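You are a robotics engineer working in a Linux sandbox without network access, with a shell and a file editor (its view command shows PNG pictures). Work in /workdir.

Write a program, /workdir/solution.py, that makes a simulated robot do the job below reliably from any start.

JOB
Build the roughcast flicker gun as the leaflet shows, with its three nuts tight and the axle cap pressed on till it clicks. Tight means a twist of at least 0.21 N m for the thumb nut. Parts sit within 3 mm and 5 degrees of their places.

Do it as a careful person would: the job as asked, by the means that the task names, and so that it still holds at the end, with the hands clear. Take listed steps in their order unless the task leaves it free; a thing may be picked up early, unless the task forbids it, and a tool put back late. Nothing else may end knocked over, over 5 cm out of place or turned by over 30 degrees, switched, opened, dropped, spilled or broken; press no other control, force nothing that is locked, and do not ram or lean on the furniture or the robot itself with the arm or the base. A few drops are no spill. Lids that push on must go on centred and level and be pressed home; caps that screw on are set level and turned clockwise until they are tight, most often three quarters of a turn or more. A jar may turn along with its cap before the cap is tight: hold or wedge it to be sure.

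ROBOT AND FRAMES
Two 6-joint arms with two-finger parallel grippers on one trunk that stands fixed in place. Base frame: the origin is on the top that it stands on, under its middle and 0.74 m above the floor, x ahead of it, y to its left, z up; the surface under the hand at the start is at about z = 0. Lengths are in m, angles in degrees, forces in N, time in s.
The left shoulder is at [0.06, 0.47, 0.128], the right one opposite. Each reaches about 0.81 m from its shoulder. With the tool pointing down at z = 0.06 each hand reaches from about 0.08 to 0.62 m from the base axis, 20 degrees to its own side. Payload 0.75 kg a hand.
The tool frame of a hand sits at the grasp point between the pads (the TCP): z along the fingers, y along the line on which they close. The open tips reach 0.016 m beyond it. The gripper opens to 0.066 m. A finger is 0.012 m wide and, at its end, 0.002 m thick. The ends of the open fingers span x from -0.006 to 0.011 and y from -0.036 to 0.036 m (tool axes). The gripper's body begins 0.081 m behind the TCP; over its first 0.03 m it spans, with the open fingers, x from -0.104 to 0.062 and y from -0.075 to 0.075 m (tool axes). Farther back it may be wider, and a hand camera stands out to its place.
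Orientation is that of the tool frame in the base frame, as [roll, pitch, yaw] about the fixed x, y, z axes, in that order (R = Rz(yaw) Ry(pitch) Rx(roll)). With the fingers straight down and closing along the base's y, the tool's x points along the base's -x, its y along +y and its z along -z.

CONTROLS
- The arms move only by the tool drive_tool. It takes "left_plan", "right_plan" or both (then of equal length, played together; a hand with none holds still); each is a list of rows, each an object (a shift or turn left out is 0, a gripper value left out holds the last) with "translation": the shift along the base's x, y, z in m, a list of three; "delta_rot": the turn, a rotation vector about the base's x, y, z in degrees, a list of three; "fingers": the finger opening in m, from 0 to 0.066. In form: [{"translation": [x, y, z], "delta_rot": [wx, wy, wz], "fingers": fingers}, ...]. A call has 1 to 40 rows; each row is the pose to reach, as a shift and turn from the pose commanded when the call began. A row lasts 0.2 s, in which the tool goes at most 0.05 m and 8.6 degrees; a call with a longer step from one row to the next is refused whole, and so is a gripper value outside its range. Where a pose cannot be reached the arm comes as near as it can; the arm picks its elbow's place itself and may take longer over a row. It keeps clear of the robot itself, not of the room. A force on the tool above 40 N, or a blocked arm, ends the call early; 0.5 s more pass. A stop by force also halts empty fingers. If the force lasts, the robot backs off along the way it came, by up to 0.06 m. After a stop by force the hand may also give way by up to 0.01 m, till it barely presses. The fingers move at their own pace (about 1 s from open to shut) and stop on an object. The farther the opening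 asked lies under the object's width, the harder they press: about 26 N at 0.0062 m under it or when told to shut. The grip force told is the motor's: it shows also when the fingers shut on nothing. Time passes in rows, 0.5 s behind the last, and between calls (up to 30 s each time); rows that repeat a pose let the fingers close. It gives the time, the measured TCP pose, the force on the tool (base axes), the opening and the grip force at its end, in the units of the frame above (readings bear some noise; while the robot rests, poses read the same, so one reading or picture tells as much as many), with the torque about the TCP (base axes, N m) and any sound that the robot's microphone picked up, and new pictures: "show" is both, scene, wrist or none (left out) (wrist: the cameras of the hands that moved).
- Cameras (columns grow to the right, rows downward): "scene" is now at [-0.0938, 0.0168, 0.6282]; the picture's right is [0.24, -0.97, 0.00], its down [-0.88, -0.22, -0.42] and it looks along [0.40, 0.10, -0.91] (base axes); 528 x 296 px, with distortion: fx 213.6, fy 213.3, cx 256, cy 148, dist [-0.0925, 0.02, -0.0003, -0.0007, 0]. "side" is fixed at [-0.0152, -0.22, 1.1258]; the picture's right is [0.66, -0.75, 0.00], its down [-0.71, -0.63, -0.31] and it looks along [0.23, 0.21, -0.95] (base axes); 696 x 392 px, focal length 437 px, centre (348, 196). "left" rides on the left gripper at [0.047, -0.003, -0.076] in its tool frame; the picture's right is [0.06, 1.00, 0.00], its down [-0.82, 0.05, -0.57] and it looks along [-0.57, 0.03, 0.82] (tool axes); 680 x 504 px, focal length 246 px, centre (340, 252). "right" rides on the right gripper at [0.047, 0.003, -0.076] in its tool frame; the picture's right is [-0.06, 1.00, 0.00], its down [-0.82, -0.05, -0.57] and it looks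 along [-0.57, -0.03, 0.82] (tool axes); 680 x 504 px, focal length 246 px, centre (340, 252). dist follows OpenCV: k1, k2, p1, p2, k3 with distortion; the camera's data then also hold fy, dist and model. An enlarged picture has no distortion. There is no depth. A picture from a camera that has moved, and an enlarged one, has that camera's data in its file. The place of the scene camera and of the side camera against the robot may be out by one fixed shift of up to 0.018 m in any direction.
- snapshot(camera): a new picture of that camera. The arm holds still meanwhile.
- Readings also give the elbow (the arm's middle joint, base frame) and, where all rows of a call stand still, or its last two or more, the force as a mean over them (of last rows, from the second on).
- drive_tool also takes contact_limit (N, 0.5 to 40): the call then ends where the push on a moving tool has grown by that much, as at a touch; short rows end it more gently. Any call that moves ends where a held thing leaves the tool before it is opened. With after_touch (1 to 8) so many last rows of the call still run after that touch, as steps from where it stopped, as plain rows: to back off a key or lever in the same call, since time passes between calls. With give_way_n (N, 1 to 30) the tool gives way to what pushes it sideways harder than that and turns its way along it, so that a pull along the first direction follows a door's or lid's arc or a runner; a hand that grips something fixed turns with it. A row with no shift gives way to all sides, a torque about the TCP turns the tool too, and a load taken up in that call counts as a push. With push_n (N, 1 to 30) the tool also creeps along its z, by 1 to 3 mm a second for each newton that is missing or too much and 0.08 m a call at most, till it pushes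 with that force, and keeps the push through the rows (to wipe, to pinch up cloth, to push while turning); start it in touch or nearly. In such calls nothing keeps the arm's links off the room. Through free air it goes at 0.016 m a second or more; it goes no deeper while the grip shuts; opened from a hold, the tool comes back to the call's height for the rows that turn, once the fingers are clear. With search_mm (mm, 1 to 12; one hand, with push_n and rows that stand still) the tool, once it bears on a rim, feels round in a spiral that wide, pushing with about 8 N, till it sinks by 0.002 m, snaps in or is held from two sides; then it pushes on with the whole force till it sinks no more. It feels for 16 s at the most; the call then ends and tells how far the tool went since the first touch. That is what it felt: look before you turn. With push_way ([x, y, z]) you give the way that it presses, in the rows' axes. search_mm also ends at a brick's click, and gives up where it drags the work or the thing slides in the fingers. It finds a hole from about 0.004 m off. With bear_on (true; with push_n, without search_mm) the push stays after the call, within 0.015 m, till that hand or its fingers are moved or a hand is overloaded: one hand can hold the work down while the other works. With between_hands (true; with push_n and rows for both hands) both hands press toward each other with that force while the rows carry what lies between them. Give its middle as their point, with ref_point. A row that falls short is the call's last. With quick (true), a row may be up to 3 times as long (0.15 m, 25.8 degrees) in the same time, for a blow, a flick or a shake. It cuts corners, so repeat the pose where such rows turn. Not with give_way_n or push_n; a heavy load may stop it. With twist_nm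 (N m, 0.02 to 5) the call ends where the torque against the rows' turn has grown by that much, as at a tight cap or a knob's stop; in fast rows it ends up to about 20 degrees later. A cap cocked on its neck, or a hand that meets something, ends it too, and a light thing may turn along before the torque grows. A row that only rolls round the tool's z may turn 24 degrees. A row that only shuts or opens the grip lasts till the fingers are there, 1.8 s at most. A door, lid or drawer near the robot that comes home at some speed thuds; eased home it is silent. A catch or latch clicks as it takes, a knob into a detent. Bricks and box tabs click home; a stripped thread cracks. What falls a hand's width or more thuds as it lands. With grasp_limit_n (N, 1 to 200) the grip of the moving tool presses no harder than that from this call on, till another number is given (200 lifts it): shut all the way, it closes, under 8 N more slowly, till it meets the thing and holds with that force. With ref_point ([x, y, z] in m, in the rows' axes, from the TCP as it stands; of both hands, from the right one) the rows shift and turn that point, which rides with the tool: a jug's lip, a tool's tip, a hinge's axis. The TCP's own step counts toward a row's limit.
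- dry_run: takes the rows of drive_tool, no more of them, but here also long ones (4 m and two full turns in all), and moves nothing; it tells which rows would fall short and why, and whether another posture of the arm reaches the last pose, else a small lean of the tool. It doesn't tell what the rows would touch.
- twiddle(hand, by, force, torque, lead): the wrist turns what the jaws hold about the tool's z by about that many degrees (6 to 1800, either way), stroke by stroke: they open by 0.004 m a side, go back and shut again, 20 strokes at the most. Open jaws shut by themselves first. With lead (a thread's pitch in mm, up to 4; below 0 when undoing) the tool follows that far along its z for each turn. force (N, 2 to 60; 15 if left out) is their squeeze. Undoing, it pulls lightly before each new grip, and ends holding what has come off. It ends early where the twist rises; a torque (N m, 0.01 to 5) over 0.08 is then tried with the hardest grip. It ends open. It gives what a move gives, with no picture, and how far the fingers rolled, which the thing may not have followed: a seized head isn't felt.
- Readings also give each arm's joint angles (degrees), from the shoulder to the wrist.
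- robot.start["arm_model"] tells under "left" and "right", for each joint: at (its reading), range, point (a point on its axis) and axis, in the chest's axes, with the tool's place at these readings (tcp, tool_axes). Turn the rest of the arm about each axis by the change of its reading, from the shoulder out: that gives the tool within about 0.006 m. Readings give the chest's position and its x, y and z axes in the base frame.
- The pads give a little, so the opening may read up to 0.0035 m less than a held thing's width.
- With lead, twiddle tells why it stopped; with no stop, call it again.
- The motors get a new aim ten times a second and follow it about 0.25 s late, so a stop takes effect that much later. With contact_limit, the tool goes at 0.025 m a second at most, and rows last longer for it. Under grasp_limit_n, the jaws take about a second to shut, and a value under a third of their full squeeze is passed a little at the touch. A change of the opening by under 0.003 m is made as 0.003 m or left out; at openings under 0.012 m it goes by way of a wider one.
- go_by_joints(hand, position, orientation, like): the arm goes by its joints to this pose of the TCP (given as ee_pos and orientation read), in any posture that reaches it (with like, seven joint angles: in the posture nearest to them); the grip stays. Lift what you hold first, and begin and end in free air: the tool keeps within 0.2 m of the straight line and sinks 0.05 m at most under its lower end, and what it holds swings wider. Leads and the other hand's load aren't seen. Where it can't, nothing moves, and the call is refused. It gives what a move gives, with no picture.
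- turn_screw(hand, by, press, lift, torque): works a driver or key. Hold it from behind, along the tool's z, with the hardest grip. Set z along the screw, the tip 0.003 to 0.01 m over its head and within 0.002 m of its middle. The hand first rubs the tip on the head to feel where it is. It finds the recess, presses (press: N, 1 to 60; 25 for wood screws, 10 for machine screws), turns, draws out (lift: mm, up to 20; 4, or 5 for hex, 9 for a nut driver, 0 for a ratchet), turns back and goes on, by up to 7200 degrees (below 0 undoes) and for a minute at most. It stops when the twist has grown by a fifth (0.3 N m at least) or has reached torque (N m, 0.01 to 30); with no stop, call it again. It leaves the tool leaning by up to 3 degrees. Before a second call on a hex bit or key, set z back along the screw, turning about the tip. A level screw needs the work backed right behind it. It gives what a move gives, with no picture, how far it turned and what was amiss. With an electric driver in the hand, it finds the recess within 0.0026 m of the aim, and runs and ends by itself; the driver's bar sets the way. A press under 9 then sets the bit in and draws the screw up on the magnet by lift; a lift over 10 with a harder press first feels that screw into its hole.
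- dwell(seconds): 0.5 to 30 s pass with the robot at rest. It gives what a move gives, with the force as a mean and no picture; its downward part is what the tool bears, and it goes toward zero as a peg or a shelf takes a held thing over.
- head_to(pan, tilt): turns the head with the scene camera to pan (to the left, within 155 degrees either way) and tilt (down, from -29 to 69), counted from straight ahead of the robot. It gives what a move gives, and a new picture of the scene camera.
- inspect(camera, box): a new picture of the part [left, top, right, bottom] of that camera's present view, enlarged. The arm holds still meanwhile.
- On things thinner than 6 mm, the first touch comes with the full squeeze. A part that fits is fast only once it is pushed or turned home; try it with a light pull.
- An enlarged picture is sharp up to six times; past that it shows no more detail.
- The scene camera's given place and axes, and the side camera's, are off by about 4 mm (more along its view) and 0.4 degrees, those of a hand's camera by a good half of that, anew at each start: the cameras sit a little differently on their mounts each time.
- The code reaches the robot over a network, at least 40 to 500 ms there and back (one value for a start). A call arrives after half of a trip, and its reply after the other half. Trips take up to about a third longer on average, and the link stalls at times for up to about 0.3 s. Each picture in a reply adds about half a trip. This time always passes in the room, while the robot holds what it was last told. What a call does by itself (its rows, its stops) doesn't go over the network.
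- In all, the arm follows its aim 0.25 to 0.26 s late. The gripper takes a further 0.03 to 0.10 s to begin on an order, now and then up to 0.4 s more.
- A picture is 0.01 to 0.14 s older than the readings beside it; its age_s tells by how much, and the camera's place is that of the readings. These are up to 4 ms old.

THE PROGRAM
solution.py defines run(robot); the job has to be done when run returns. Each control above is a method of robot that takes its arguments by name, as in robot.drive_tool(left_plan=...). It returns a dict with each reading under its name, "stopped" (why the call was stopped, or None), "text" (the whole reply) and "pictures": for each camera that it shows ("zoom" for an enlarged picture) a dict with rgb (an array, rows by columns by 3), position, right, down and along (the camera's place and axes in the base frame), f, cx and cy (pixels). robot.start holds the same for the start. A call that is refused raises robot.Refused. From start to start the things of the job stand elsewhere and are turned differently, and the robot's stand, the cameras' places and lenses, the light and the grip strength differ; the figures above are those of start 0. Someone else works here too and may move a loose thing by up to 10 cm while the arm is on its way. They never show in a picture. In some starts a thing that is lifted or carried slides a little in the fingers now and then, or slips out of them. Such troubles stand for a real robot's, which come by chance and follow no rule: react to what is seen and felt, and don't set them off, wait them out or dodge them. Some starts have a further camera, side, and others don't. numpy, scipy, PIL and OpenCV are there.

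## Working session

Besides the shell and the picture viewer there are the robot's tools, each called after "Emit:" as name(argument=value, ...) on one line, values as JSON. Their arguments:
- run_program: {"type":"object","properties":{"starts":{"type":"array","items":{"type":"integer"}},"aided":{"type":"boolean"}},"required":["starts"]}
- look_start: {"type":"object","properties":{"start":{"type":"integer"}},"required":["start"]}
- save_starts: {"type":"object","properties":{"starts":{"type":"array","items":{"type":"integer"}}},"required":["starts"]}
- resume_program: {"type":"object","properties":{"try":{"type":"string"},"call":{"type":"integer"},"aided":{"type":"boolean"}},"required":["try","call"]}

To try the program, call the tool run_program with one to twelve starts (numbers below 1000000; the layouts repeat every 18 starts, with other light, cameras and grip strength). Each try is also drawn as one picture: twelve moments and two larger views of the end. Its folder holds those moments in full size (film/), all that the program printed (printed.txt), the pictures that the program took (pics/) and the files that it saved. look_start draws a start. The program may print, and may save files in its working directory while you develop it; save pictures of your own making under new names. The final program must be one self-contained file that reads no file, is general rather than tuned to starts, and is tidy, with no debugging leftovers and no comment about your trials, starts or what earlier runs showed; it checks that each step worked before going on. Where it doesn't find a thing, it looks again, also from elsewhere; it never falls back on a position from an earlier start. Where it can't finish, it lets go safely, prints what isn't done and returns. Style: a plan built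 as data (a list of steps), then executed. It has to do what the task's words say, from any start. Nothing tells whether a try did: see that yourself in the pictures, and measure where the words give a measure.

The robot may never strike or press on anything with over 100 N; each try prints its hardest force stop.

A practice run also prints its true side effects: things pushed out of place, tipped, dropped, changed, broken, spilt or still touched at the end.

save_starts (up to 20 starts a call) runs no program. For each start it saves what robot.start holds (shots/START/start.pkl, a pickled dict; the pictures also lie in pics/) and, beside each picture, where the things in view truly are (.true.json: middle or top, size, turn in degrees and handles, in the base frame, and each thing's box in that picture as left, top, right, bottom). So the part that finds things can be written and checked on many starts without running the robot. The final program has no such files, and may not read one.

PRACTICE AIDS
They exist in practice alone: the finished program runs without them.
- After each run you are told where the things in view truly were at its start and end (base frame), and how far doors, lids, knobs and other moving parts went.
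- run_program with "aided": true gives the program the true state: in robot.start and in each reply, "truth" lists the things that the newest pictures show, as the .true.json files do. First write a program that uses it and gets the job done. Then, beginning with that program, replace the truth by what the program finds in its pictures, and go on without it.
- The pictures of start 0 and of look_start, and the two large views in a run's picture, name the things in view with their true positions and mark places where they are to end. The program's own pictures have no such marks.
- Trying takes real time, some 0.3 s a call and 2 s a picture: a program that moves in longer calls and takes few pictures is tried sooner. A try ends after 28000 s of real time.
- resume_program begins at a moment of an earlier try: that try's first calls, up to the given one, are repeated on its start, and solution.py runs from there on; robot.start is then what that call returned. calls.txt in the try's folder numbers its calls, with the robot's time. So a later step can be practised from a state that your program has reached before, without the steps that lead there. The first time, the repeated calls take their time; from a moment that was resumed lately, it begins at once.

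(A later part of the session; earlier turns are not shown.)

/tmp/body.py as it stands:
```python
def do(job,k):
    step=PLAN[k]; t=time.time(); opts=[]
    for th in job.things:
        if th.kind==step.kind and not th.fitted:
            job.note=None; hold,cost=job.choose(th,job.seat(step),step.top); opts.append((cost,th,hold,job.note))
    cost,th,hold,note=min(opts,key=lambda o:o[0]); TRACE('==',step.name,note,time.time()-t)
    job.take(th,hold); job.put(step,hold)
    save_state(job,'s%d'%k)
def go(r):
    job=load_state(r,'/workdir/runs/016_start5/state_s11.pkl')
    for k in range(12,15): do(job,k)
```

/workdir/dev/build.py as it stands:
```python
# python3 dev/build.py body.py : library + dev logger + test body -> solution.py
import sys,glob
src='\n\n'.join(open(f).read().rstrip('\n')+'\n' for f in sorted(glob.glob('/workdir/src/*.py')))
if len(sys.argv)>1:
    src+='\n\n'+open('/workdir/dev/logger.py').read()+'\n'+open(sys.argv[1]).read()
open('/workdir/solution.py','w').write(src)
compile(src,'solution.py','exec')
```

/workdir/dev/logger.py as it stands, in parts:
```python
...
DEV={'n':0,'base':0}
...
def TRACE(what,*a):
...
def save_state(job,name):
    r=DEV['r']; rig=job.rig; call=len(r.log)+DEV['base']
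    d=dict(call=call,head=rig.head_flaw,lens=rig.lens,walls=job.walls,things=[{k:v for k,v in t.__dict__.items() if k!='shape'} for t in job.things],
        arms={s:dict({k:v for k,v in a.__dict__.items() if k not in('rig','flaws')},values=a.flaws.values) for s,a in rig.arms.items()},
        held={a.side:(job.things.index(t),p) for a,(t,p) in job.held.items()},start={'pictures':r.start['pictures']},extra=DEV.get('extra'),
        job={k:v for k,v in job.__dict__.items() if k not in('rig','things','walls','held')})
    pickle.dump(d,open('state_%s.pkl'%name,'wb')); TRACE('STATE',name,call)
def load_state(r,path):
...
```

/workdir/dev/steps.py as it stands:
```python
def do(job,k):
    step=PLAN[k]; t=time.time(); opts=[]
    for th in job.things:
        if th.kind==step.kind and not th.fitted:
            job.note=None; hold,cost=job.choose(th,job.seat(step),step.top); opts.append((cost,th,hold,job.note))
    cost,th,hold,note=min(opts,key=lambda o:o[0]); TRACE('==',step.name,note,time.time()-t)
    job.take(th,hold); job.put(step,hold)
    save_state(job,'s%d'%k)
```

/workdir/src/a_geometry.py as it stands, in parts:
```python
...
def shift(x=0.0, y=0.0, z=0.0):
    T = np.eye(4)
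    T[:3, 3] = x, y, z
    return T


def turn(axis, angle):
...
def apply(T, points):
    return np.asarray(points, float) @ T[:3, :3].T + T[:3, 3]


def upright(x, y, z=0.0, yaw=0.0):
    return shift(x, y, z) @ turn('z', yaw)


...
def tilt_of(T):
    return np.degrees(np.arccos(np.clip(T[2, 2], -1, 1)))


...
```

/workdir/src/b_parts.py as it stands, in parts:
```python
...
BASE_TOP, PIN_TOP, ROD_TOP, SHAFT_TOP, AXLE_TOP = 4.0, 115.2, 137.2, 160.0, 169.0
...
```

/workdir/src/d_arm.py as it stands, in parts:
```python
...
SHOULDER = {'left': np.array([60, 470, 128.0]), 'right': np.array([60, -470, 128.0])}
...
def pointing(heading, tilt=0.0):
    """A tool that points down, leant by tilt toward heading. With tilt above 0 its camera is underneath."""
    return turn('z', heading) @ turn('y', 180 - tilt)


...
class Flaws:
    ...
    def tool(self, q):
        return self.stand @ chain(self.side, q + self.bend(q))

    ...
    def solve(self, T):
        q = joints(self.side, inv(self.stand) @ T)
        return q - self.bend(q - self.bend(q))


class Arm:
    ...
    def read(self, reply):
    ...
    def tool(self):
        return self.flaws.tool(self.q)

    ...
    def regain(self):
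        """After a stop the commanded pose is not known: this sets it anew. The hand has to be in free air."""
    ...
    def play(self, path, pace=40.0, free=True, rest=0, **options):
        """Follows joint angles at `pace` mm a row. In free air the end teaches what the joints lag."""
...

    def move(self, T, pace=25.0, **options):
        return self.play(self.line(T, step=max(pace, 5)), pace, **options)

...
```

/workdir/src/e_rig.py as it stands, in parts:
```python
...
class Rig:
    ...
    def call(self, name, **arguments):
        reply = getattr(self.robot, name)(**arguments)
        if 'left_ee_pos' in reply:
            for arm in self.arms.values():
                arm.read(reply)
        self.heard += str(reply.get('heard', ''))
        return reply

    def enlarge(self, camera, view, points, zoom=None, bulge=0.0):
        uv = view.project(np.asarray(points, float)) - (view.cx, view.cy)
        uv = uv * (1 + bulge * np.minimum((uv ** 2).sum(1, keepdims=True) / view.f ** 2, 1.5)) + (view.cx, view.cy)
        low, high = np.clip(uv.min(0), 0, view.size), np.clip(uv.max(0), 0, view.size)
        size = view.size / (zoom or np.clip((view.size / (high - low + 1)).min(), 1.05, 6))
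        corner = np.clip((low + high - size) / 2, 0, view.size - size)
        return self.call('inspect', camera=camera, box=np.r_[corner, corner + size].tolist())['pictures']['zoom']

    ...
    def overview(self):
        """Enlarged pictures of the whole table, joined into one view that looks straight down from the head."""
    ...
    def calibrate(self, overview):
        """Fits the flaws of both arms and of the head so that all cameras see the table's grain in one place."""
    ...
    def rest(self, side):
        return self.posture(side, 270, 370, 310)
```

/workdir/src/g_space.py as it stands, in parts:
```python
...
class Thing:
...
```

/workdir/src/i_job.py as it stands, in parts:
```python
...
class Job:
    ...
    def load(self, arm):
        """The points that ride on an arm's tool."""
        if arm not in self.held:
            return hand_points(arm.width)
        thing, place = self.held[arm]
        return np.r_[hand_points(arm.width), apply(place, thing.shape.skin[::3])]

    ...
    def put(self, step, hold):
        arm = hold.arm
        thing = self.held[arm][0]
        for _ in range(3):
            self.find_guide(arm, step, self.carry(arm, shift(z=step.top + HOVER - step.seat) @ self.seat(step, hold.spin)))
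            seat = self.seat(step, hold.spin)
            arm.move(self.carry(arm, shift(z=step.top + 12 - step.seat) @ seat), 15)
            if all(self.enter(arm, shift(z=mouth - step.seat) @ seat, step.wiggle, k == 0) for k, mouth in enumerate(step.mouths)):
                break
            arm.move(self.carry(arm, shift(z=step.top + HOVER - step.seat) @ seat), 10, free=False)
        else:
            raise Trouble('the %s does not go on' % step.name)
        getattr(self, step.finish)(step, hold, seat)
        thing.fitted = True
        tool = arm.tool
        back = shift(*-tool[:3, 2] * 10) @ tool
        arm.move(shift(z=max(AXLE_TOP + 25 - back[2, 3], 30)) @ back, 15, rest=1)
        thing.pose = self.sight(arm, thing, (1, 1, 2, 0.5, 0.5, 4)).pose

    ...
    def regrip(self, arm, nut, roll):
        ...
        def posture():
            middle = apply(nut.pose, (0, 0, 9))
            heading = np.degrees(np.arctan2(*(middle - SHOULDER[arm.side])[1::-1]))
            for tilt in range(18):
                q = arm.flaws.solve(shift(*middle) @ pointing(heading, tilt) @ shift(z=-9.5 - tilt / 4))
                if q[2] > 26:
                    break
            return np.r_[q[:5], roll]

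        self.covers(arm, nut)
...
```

View /workdir/runs/008_start5/overview.png

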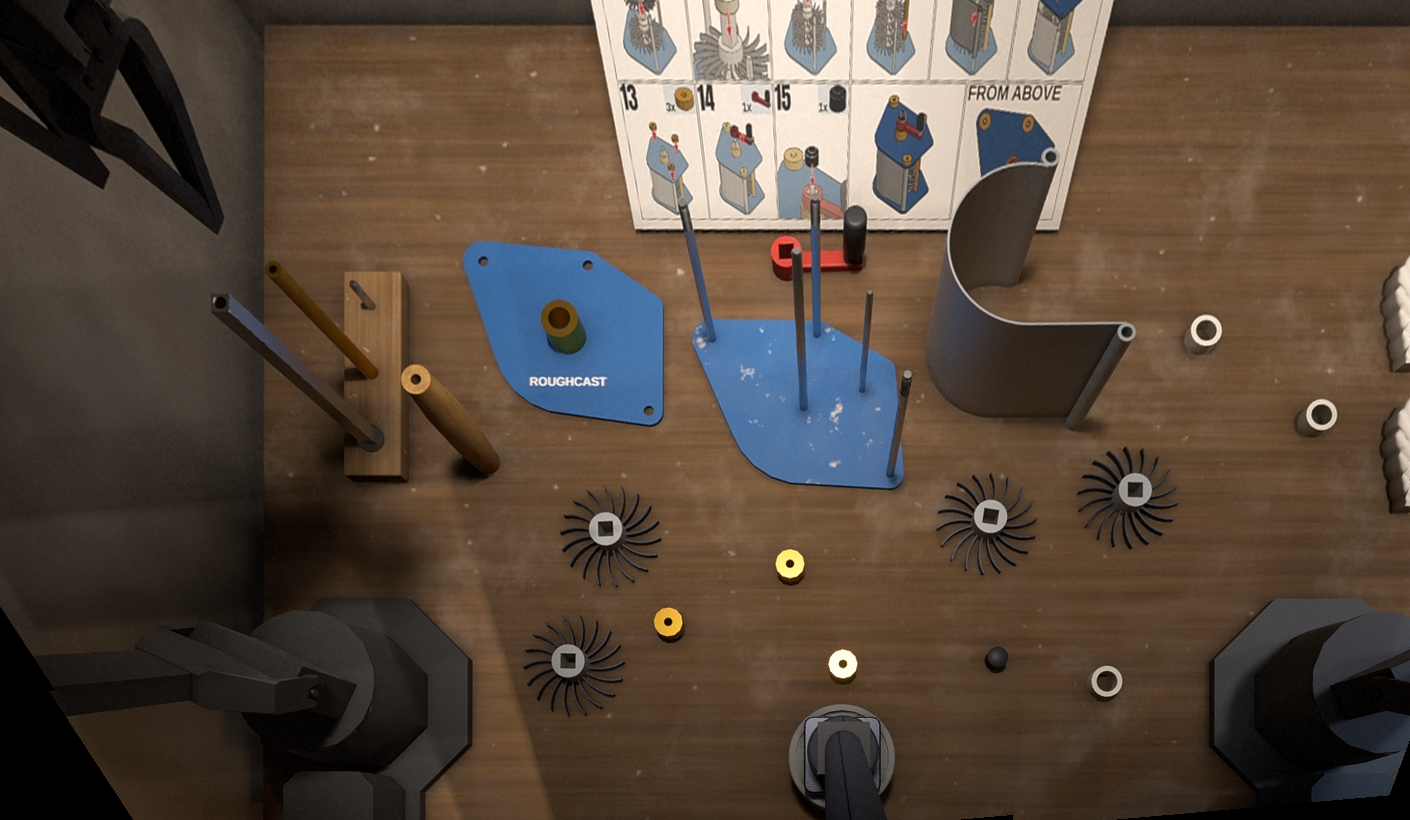

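```bash
cd /workdir && python3 - <<'E'
import re
p='src/d_arm.py'; s=open(p).read()
s=s.replace('''    def move(self, T, pace=25.0, **options):
''','''    def leant(self, T, pivot=0.0):
        """The pose itself if the elbow stays well bent, or else leant toward the shoulder about a point of its axis."""
        at = shift(*apply(T, (0, 0, pivot)))
        heading = turn('z', np.degrees(np.arctan2(*(at[:3, 3] - SHOULDER[self.side])[1::-1])))
        for tilt in np.arange(0, 45, 0.5):
            leant = at @ heading @ turn('y', -tilt) @ inv(at @ heading) @ T
            if self.flaws.solve(leant)[2] > 32:
                break
        return leant

    def move(self, T, pace=25.0, **options):
''')
open(p,'w').write(s)
p='src/i_job.py'; s=open(p).read()
s=s.replace('''arm.move(shift(z=max(AXLE_TOP + 25 - back[2, 3], 30)) @ back, 15, rest=1)''','''arm.move(arm.leant(shift(z=max(AXLE_TOP + 25 - back[2, 3], 30)) @ back), 15, rest=1)''')
s=s.replace('''            for tilt in range(18):
                q = arm.flaws.solve(shift(*middle) @ pointing(heading, tilt) @ shift(z=-9.5 - tilt / 4))
                if q[2] > 26:
                    break
            return np.r_[q[:5], roll]
''','''            tool = arm.leant(shift(*middle) @ pointing(heading) @ shift(z=-9.5), 9.5)
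            return np.r_[arm.flaws.solve(tool @ shift(z=(tilt_of(tool) - 180) / 5))[:5], roll]
''')
open(p,'w').write(s)
E
cat > /tmp/b.py <<'E'
def go(r):
    job=load_state(r,'/workdir/runs/024_start5/state_crash.pkl')
    for t in job.things: TRACE(t.kind,t.pose,t.fitted)
    arm=job.rig.arms['left']; tool=arm.tool
    arm.move(arm.leant(shift(z=60)@tool),15,rest=1)
    if not any(t.kind=='cap' for t in job.things): job.things.append(Thing('cap',upright(99.5,-163.7)))
    do(job,14)
    do(job,16)
E
cat dev/steps.py /tmp/b.py > /tmp/body.py; python3 dev/build.py /tmp/body.py; python3 - <<'E'
import pickle,numpy as np
d=pickle.load(open('/workdir/runs/024_start5/state_crash.pkl','rb'))
for t in d['things']: print(t['kind'],t['pose'][:3,3].round(1),t.get('fitted'))
E
```

```text
frame [3.539e+02 4.150e+01 3.000e-01] True
shaft [352.8  41.5   3.2] True
wheel [354.1  41.2   8.1] True
spacer [353.6  42.4  85.6] True
wheel [353.8  41.6  37.4] True
spacer [353.4  41.6  56. ] True
wheel [354.5  41.   67.6] True
spacer [353.5  40.6  25.8] True
wheel [353.   41.8  97.2] True
bar [371.  -15.4   4.7] True
handle [421.8 132.2   4.7] True
hood [353.4  41.2   3.2] True
plate [354.7  41.3 117.3] True
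crank [496.9  53.8   0. ] False
nut [422.  134.8 121.6] True
nut [428.4  26.3 121.9] True
cap [ 102.1 -154.6    0. ] False
nut [96.9 -2.2  0. ] False
rack [380. 460.   0.] False
leaflet [536.1  -4.7   0. ] False
post [0. 0. 0.] False
```

Emit:
resume_program(try="024_start5", call=556, aided=true)

```text
start 5: the program ran to its end; ended at 1134 s after 133 calls; force stops 1, the hardest at 44 N; side effects: none; picture: runs/025_start5/film.png
truly, at the start (base frame, m): flicker gun frame middle [0.357, 0.043, 0.085], turned -85.0 degrees; square shaft middle [0.315, 0.46, 0.092], turned -90.0 degrees; spring comb wheel middle [0.226, 0.229, 0.009], turned -88.0 degrees; nylon spacer middle [0.342, -0.471, 0.006], turned -41.0 degrees; spring comb wheel middle [0.097, 0.266, 0.009], turned -1.0 degrees; nylon spacer middle [0.08, -0.261, 0.006], turned -97.0 degrees; spring comb wheel middle [0.238, -0.145, 0.009], turned -99.0 degrees; nylon spacer middle [0.424, -0.358, 0.006], turned 70.0 degrees; spring comb wheel middle [0.264, -0.286, 0.009], turned -91.0 degrees; flicker bar middle [0.38, 0.46, 0.07], turned -90.0 degrees; wooden carrying handle middle [0.301, 0.353, 0.056], turned -158.0 degrees; curved hood middle [0.412, -0.161, 0.056], turned -89.0 degrees; upper side plate middle [0.428, 0.277, 0.013], turned -90.0 degrees; crank middle [0.498, 0.023, 0.025], turned -88.0 degrees; thumb nut middle [0.137, 0.169, 0.007], turned -35.0 degrees; thumb nut middle [0.194, 0.05, 0.007], turned -61.0 degrees
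truly, at the end (base frame, m): flicker gun frame middle [0.358, 0.044, 0.085], turned -85.0 degrees; square shaft middle [0.355, 0.037, 0.082], turned -179.0 degrees; wooden carrying handle middle [0.423, 0.128, 0.06], turned -174.0 degrees; curved hood middle [0.354, 0.028, 0.06], turned -85.0 degrees; upper side plate middle [0.359, 0.043, 0.13], turned -85.0 degrees; crank middle [0.498, 0.023, 0.025], turned -88.0 degrees; thumb nut middle [0.423, 0.129, 0.128], turned -66.0 degrees; thumb nut middle [0.427, 0.025, 0.128], turned -32.0 degrees; thumb nut middle [0.288, -0.048, 0.128], turned -49.0 degrees; axle cap middle [0.355, 0.038, 0.168], turned 147.0 degrees; flicker gun leaflet middle [0.626, -0.005, 0.133], turned -90.0 degrees; long plaster leaf middle [0.305, -0.56, 0.01], turned 0.0 degrees; long plaster leaf middle [0.445, -0.56, 0.01], turned 0.0 degrees; long plaster leaf middle [0.305, -0.63, 0.01], turned 0.0 degrees; long plaster leaf middle [0.445, -0.63, 0.01], turned 0.0 degrees; long plaster leaf middle [0.305, -0.7, 0.01], turned 0.0 degrees
wall 183 cpu 9 calls 133
```

```bash
cd /workdir && tail -n +20 runs/025_start5/trace.txt | cut -c1-220
```

```text
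556 928s leaflet <536.1 -4.7 0.0 y0.0 t0.0> False
556 928s post <0.0 0.0 0.0 y0.0 t0.0> False
557 930s == third nut (right (0 0 3 345) (0 0 3 135) -10 0.00 0.70 0.10 0.00) 0.78
563 943s sight#1 nut <97.3 -1.9 0.4 y2.2 t0.2> d [ 0.3  0.3  0.4 -0.2 -0.1  2.2] sc 0.71 seen 1.00 sp [0.04 0.03 0.14]
565 947s at grip [-0.3  -0.35 -0.47 -0.05 -0.01  0.19]
566 948s shut 27.00 [-0.47 -1.26  0.54  0.2   0.08 -0.2 ]
569 950s sight#2 nut <96.9 -2.0 50.8 y2.3 t0.9> d [-0.5 -1.1  0.   0.8  0.2  0.2] sc 0.69 seen 0.99 sp [0.02 0.02 0.07]
569 950s in hand 27.00 [-0.55 -1.19 -0.18  0.76  0.26  0.15]
572 955s sight#3 nut <319.7 -63.1 162.0 y64.8 t0.3> d [-0.  -0.  -0.  -0.1  0.1 -0. ] sc 0.74 seen 1.00 sp [0.02 0.02 0.07]
572 955s in hand 27.00 [-0.04 -0.01 -0.02 -0.13  0.15 -0.01]
573 955s sight#4 tip <290.2 -47.2 0.1 y-85.1 t0.0> d [ 2.9  2.5 -0.1 -0.  -0.  -0. ] sc 0.76 seen 0.85 sp [0.08 0.02 0.28]
575 959s above [-0.4   0.85 10.4   0.04 -0.6   0.01]
576 961s peck [ 0.22  0.85  0.3   0.01 -0.7   0.04] [3.5 6.3 1.2]
577 963s peck [ 0.    0.77 -3.5   0.03 -0.62  0.31] [3.8 6.3 1. ]
583 969s sight#5 nut <289.8 -46.9 128.3 y64.9 t0.2> d [-0.2 -0.4 -3.4 -0.2 -0.   0. ] sc 0.76 seen 0.96 sp [0.06 0.04 0.09]
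584 972s regrip [ 0.06  0.01 -0.25 -0.25  0.16  0.05] [  61.91   26.21   68.37   -2.48   87.01 -164.95] [-0.52 -0.34 19.71] 0.26
586 977s stroke 164.48 0.09 27.00 [3.4 3.3 5.3] None
591 983s sight#6 nut <289.6 -46.8 127.4 y95.6 t0.2> d [ 0.1  0.2  0.4 -0.2 -0.   0.1] sc 0.78 seen 0.96 sp [0.03 0.04 0.09]
592 986s regrip [ 0.17 -0.1  -0.11 -0.33 -0.14  0.22] [  62.05   26.11   68.66   -2.55   86.54 -164.78] [-0.92  0.49 19.95] 0.48
594 991s stroke 164.64 0.05 25.50 [0.6 1.  3. ] None
599 997s sight#7 nut <289.6 -47.0 126.0 y122.6 t0.2> d [-0.5 -0.1 -0.5 -0.2  0.1 -3.5] sc 0.76 seen 0.95 sp [0.02 0.04 0.09]
600 999s regrip [ 0.04 -0.2   0.23  0.01 -0.28  0.07] [  61.91   26.     69.3    -2.22   86.13 -164.93] [ 0.05  0.41 19.  ] 0.25
602 1004s stroke 164.37 0.07 24.90 [-1.1 -2.2 -0.6] None
607 1010s sight#8 nut <289.5 -46.6 124.9 y158.5 t0.2> d [-0.3 -0.3  0.1 -0.1  0.1  5.3] sc 0.78 seen 0.96 sp [0.03 0.04 0.09]
608 1012s regrip [ 0.03  0.12 -0.34 -0.04  0.19 -0.02] [  61.93   26.41   68.79   -2.26   86.44 -165.02] [-0.66  0.33 19.28] 0.05
610 1017s stroke 164.48 0.11 26.10 [2.6 3.  0. ] None
615 1024s sight#9 nut <289.6 -46.7 124.0 y-167.4 t0.2> d [-0.2 -0.1  0.1 -0.   0.2  3.5] sc 0.76 seen 0.96 sp [0.04 0.02 0.09]
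616 1027s regrip [ 0.   -0.15  0.37 -0.06  0.05 -0.15] [  61.89   26.15   69.66   -2.29   86.14 -165.15] [ 1.73 -0.61 17.78] 0.29
618 1032s stroke 164.73 0.11 26.70 [-0.6 -2.4  1.8] None
623 1038s sight#10 nut <289.4 -46.7 122.7 y-137.7 t0.2> d [-0.  -0.1  0.   0.1  0.1 -0.5] sc 0.80 seen 0.91 sp [0.04 0.02 0.09]
624 1040s regrip [ 0.07 -0.18  0.25  0.03 -0.22  0.04] [  61.96   26.13   69.75   -2.19   85.63 -164.96] [ 0.4   0.62 18.74] 0.16
626 1051s stroke 164.44 0.13 24.90 [1.9 2.7 6.3] None
631 1057s sight#11 nut <289.4 -46.5 121.6 y-109.0 t0.2> d [-0.4 -0.1  0.2  0.2  0.1 -1.6] sc 0.77 seen 0.90 sp [0.03 0.03 0.09]
632 1059s regrip [-0.08 -0.29  0.21  0.19 -0.23 -0.3 ] [  61.83   26.08   69.85   -2.03   85.42 -165.3 ] [ 0.03  0.08 19.85] 0.37
634 1070s stroke -22.70 -0.26 24.90 [-1.4 -1.8 -2.1] stopped in row 18 (right hand): the torque grew by the amount asked; the commanded pose is now the measured one
640 1074s sight#12 nut <289.6 -46.9 121.0 y93.2 t0.2> d [  1.2  -0.1   0.2   0.1   0.2 -15.8] sc 0.78 seen 0.87 sp [0.05 0.02 0.08]
641 1076s regrip [-0.23 -0.34  0.35  0.21 -0.39 -0.09] [ 61.63  25.99  70.15  -2.01  85.14 -35.09] [-0.63  0.97 19.58] 0.44
643 1078s tighten -31.34 0.13 25.80 [-0.4 -1.   2.3]
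644 1079s tighten -27.01 0.09 25.20 [-2.2 -4.3  1. ]
645 1080s tighten -23.44 0.26 24.90 [ 0.2 -2.7  3. ]
646 1081s tighten -19.61 0.28 24.90 [-0.1 -3.2  4. ]
647 1082s tighten -15.49 0.32 24.90 [-0.3 -3.2  3.5]
648 1082s tighten -11.90 0.33 24.90 [ 0.6 -0.6  3. ]
649 1083s tighten -7.82 0.38 24.90 [ 0.8 -0.3  3.1]
650 1084s tighten -3.78 0.32 24.90 [-0.1 -0.1  3.3]
651 1085s tighten 0.22 0.40 24.90 [-0.1 -0.8  3.3]
655 1088s sight#13 nut <289.5 -46.7 120.9 y70.9 t0.7> d [-0.   0.3  0.1  0.2  0.3 12.8] sc 0.79 seen 0.89 sp [0.05 0.02 0.13]
655 1088s STATE s14 655
655 1088s == axle cap (left (0 0 3 270) (0 0 3 30) 20 0.00 1.30 0.00 0.00) 0.22
660 1101s sight#14 cap <105.9 -153.3 0.8 y-0.0 t0.1> d [ 3.8  1.3  0.8 -0.  -0.1 -0. ] sc 0.73 seen 1.00 sp [0.02 0.09 0.13]
662 1104s at grip [ 0.13 -0.84  0.49  0.07 -0.16  0.2 ]
663 1106s shut 18.60 [-0.78 -0.75  0.93 -0.03 -0.07  0.21]
666 1108s sight#15 cap <104.6 -153.9 54.3 y0.4 t0.4> d [-0.8 -0.1  0.2  0.1 -0.  -0. ] sc 0.79 seen 0.90 sp [0.02 0.07 0.06]
666 1108s in hand 18.60 [-0.77 -0.04 -0.03  0.13 -0.01 -0.  ]
669 1113s sight#16 cap <358.5 41.4 193.2 y35.5 t0.2> d [0.  0.1 0.1 0.1 0.1 0. ] sc 0.75 seen 0.91 sp [0.02 0.07 0.07]
669 1113s in hand 18.60 [-0.    0.07  0.05  0.09  0.06 -0.  ]
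670 1113s sight#17 tip <356.1 39.0 31.8 y-85.1 t0.0> d [ 1.  -1.4 -0.3  0.   0.  -0. ] sc 0.45 seen 0.50 sp [0.3  0.15 0.44]
672 1116s above [-1.03 -0.86  3.53  0.15 -0.01 -0.38]
673 1118s peck [ 0.35 -0.2  -7.87  0.05 -0.01 -0.24] [ 0.6 -1.4  7.6]
674 1119s press 0 [ 0.35 -0.3   1.03 -0.25  0.02 -0.24] [ 0.5 -0.6  9.1] 
675 1120s press 5 [ 0.31 -0.41  0.93 -0.75 -0.04 -0.19] [-1.1  1.3 11.7] 
676 1121s press 10 [ 0.26 -0.01  0.23 -1.04  0.08 -0.12] [-2.8  3.9 13.7] snap
677 1122s press 15 [ 0.22 -0.15  0.13 -1.64  0.04 -0.07] [-4.5  5.1 16.5] snap
678 1123s press 20 [ 0.25 -0.46  0.04 -2.14  0.08 -0.05] [-5.4  7.8 21.9] snap
679 1124s press 25 [ 0.17 -1.26 -1.25 -2.54  0.11 -0.04] [-5.8  7.9 22.1] snap
680 1126s press 30 [-0.03 -3.73 -4.03 -3.14  0.15  0.07] [-4.1  6.6 20.8] snap
681 1127s press 35 [-0.06 -4.05 -4.12 -3.44  0.18  0.08] [-6.4  7.9 27.8] snap
682 1128s press 40 [ 0.04 -4.53 -4.51 -4.04  0.13  0.13] [-6.2  8.6 30.6] snap
683 1129s press 45 [ 0.01 -4.85 -4.5  -4.34  0.16  0.04] [-9.1 11.9 36.1] snap
684 1130s press 50 [-0.02 -5.06 -4.38 -4.52  0.35  0.17] [-0.4  0.5  0.2] snap
689 1134s sight#18 cap <356.4 38.8 160.5 y31.2 t0.1> d [ 0.2 -0.4  0.5 -0.   0.1 -3.7] sc 0.74 seen 1.00 sp [0.02 0.09 0.12]
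689 1134s STATE s16 689
```

```bash
cd /workdir && python3 - <<'E'
import cv2,pickle
im=cv2.imread('runs/025_start5/film.png'); print(im.shape)
h=im.shape[0]; cv2.imwrite('/tmp/m.png',im[int(h*0.58):])
st,log=pickle.load(open('runs/025_start5/log.pkl','rb'))
for n,tag,kw,r,t in log:
    if r.get('heard'): print(n,r['heard'],r['text'][:300])
print([t for t in log[-1][3].get('truth',[]) if 'nut' in t['name'] or 'cap' in t['name']][:2])
E
```

```text
(1000, 1280, 3)
drive_tool snap time_s: 1121.1
left_ee_pos: [0.3541, 0.0382, 0.18]
left_orientation: [177.6, 21.1, 119.6]
left_contact_force: [-2.8, 3.9, 13.7]
left_ft_torque: [0.24, 0.18, -0.06]
left_width: 0.0186
left_finger_force: 32.9
left_joint angles: [56.1, 18.5, 0.0, 76.7, -1.0, 63.6, -3.6]
left_elbow: [0.145, 0.344, 0.394
[{'name': 'thumb nut', 'centre': [0.423, 0.129, 0.128], 'size': [0.028, 0.028, 0.014], 'yaw': -66.0, 'tilt': 0, 'foot_top_z': [0.121, 0.135]}, {'name': 'thumb nut', 'centre': [0.427, 0.025, 0.128], 'size': [0.028, 0.028, 0.014], 'yaw': -32.0, 'tilt': 0, 'foot_top_z': [0.121, 0.135]}]
```

View /tmp/m.png

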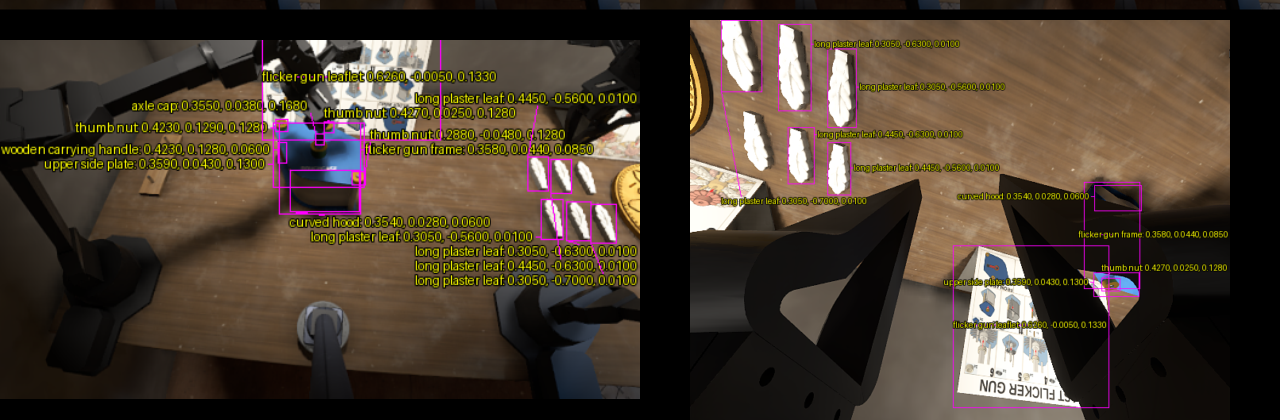

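```bash
cd /workdir && sed -n '/^def go/,$p' runs/009_start5/solution.py; grep -n "def reset" -A14 runs/009_start5/solution.py; python3 - <<'E'
import pickle,numpy as np
np.set_printoptions(precision=2,suppress=True,linewidth=200)
for s in range(18):
    d=pickle.load(open('/workdir/shots/%d/start.pkl'%s,'rb'))
    print(s,d['left_ee_pos'],d['left_orientation'],d['right_ee_pos'],d['right_orientation'],d['head pan, tilt'],list(d['pictures']))
E
```

```text
def go(r):
    job=Job(r); rig=job.rig
    for s,a in rig.arms.items():
        a.reset(a.q+(0,-4,0,0,0,0)); a.play([rig.rest(s)])
    rig.lens=rig.call('head_to',pan=5,tilt=62)['pictures']['scene']
    o=rig.calibrate(rig.overview())
    for t in r.start['truth']:
        k,dx,dy=KIND[t['name']]; job.things.append(Thing(k,upright(t['centre'][0]*1000,t['centre'][1]*1000,t['foot_top_z'][0]*1000,t['yaw'])@shift(dx,dy)))
    for k,uv,z in (('cap',(996,657),12),('nut',(843,664),14)):
        p=o.ground(np.array([uv],float),z)[0]; job.things.append(Thing(k,upright(*p[:2])))
    job.things+=[Thing('rack',upright(380,460,0,-90)),Thing('leaflet',upright(*o.ground(np.array([[847,229.]]))[0][:2])),Thing('post',np.eye(4))]
    job.walls=(740,600)
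    for t in job.things[:-2]:
        f=fit(t.shape,t.pose,(2,2,0.3,0.1,0.1,2),[o],[u.body for u in job.things if u is not t]); TRACE('over',t.kind,t.pose,untwist(inv(t.pose)@f.pose),f.score)
    save_state(job,'cal')
    shaft=job.one('shaft'); seat=job.frame.pose@shift(z=4)
    t=time.time(); hold,cost=job.choose(shaft,seat,AXLE_TOP); TRACE('choose',job.note,time.time()-t)
    job.take(shaft,hold); arm=hold.arm
    seat=seat@turn('z',hold.spin)
    job.travel(arm,shift(z=AXLE_TOP+HOVER-4)@seat@inv(job.held[arm][1]))
    wide=arm.look(); job.inspect_held(arm,wide)
    f=job.sight(arm,job.frame,(2,2,1,0.3,0.3,1),(0,0,AXLE_TOP-8,14),wide); job.frame.pose=f.pose
    DEV['extra']=dict(spin=hold.spin,drop=hold.drop); save_state(job,'hover')
612:    def reset(self, q):
613-        """Goes to the joint angles in free air, so that the commanded pose is known again."""
614-        self.aim, self.goal, self.sense = chain(self.side, q + self.trim), q, np.zeros(6)
615-        self.rig.call('go_by_joints', hand=self.side, position=(self.aim[:3, 3] / 1000).tolist(),
616-                      orientation=Rotation.from_matrix(self.aim[:3, :3]).as_euler('xyz', degrees=True).tolist())
617-
618-    def send(self, aims, fingers=None, **options):
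619-        """Plays commanded poses, one a row."""
620-        while aims:
621-            rows = []
622-            for aim in aims[:40]:
623-                spin = Rotation.from_matrix(aim[:3, :3] @ self.aim[:3, :3].T).as_rotvec(degrees=True)
624-                if norm(spin) > 150:
625-                    break
626-                rows.append({'translation': ((aim - self.aim)[:3, 3] / 1000).tolist(), 'delta_rot': spin.tolist()})
0 [0.3901, 0.336, 0.2687] [179.6, -1.0, 179.9] [0.346, -0.0603, 0.2179] [-178.9, -0.8, -179.4] [14.2, 65.3] ['scene', 'right', 'left', 'side']
1 [0.3898, 0.2544, 0.2198] [179.3, -1.0, 179.8] [0.3319, -0.1152, 0.2192] [-179.0, -0.8, -179.5] [6.1, 58.8] ['scene', 'right', 'left', 'side']
2 [0.2763, 0.2222, 0.321] [179.2, -0.8, 179.8] [0.3484, -0.0425, 0.2185] [-179.0, -0.8, -179.4] [0.9, 56.5] ['scene', 'right', 'left', 'side']
3 [0.2955, 0.195, 0.2672] [179.1, -0.8, 179.8] [0.2827, -0.0506, 0.2555] [-178.9, -0.6, -179.4] [0.2, 55.9] ['scene', 'right', 'left', 'side']
4 [0.2787, 0.2194, 0.3224] [179.1, -0.7, 179.9] [0.3447, -0.0649, 0.218] [-179.0, -0.9, -179.5] [-2.3, 51.3] ['scene', 'right', 'left', 'side']
5 [0.3025, 0.1842, 0.2904] [179.2, -0.7, 179.8] [0.3362, -0.1022, 0.2191] [-179.0, -0.7, -179.6] [6.7, 56.9] ['scene', 'right', 'left', 'side']
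6 [0.2998, 0.188, 0.2612] [179.1, -0.7, 179.7] [0.3487, -0.0458, 0.2181] [-178.9, -0.8, -179.5] [6.4, 58.0] ['scene', 'right', 'left', 'side']
7 [0.3699, 0.3773, 0.3086] [179.7, -1.0, 179.9] [0.3945, -0.4691, 0.2022] [-179.9, -1.0, 179.9] [3.0, 62.7] ['scene', 'right', 'left', 'side']
8 [0.3143, 0.2769, 0.3124] [179.3, -0.9, 179.9] [0.2863, -0.0193, 0.2178] [-178.8, -0.7, -179.5] [4.9, 61.2] ['scene', 'right', 'left', 'side']
9 [0.2679, 0.3592, 0.3016] [179.5, -0.8, 180.0] [0.3948, -0.4695, 0.2023] [-179.8, -1.1, -179.4] [10.4, 58.0] ['scene', 'right', 'left', 'side']
10 [0.307, 0.2854, 0.3296] [179.4, -0.8, 179.9] [0.348, -0.0461, 0.2183] [-178.9, -0.8, -179.5] [2.1, 53.9] ['scene', 'right', 'left', 'side']
11 [0.3894, 0.4205, 0.263] [179.8, -1.1, 180.0] [0.2867, 0.0033, 0.2181] [-178.9, -0.6, -179.4] [15.5, 58.8] ['scene', 'right', 'left', 'side']
12 [0.2799, 0.3504, 0.3344] [179.6, -0.9, -180.0] [0.3948, -0.4697, 0.2019] [-179.9, -1.1, 179.8] [15.6, 57.2] ['scene', 'right', 'left', 'side']
13 [0.3273, 0.2615, 0.2905] [179.3, -0.9, 179.9] [0.3488, -0.0374, 0.2176] [-178.9, -0.9, -179.4] [-3.1, 58.6] ['scene', 'right', 'left', 'side']
14 [0.2994, 0.1891, 0.2658] [179.2, -0.8, 179.8] [0.334, -0.1104, 0.2192] [-179.0, -0.8, -179.5] [4.9, 59.1] ['scene', 'right', 'left', 'side']
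15 [0.3236, 0.1401, 0.2199] [179.0, -0.8, 179.6] [0.3385, -0.0941, 0.2185] [-178.9, -0.9, -179.5] [2.3, 55.6] ['scene', 'right', 'left', 'side']
16 [0.3231, 0.1428, 0.2196] [179.0, -0.8, 179.7] [0.3249, -0.1347, 0.2197] [-179.0, -0.8, -179.6] [0.6, 61.6] ['scene', 'right', 'left', 'side']
17 [0.3093, 0.1715, 0.2467] [179.0, -0.8, 179.7] [0.2653, -0.1098, 0.2198] [-179.0, -0.7, -179.5] [0.2, 56.2] ['scene', 'right', 'left', 'side']
```

```bash
cd /workdir && python3 - <<'E'
p='src/e_rig.py'; s=open(p).read()
s=s.replace('''    def enlarge(self''','''    def prepare(self):
        """Lifts both hands out of the head's sight, calibrates, and gives the view of the whole table."""
        for side, arm in self.arms.items():
            arm.regain()
            arm.move(shift(z=max(310 - arm.tool[2, 3], 0)) @ arm.tool)
            arm.play([self.rest(side)])
        self.lens = self.call('head_to', pan=5, tilt=62)['pictures']['scene']
        return self.calibrate(self.overview())

    def enlarge(self''',1)
open(p,'w').write(s)
E
cat > /tmp/b.py <<'E'
def go(r):
    job=Job(r); o=job.rig.prepare(); ts=[]
    for e in [r.start]+[l[3] for l in r.log]:
        for t in e.get('truth',[]):
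            if not any(u['name']==t['name'] and np.allclose(u['centre'],t['centre'],atol=0.002) for u in ts): ts.append(t)
    cv2.imwrite('overview.png',o.rgb[...,::-1]); DEV['extra']=dict(o=(o.pose,o.f,o.cx,o.cy),truth=ts)
    save_state(job,'cal')
E
python3 dev/build.py /tmp/b.py
```

```text
(no output)
```

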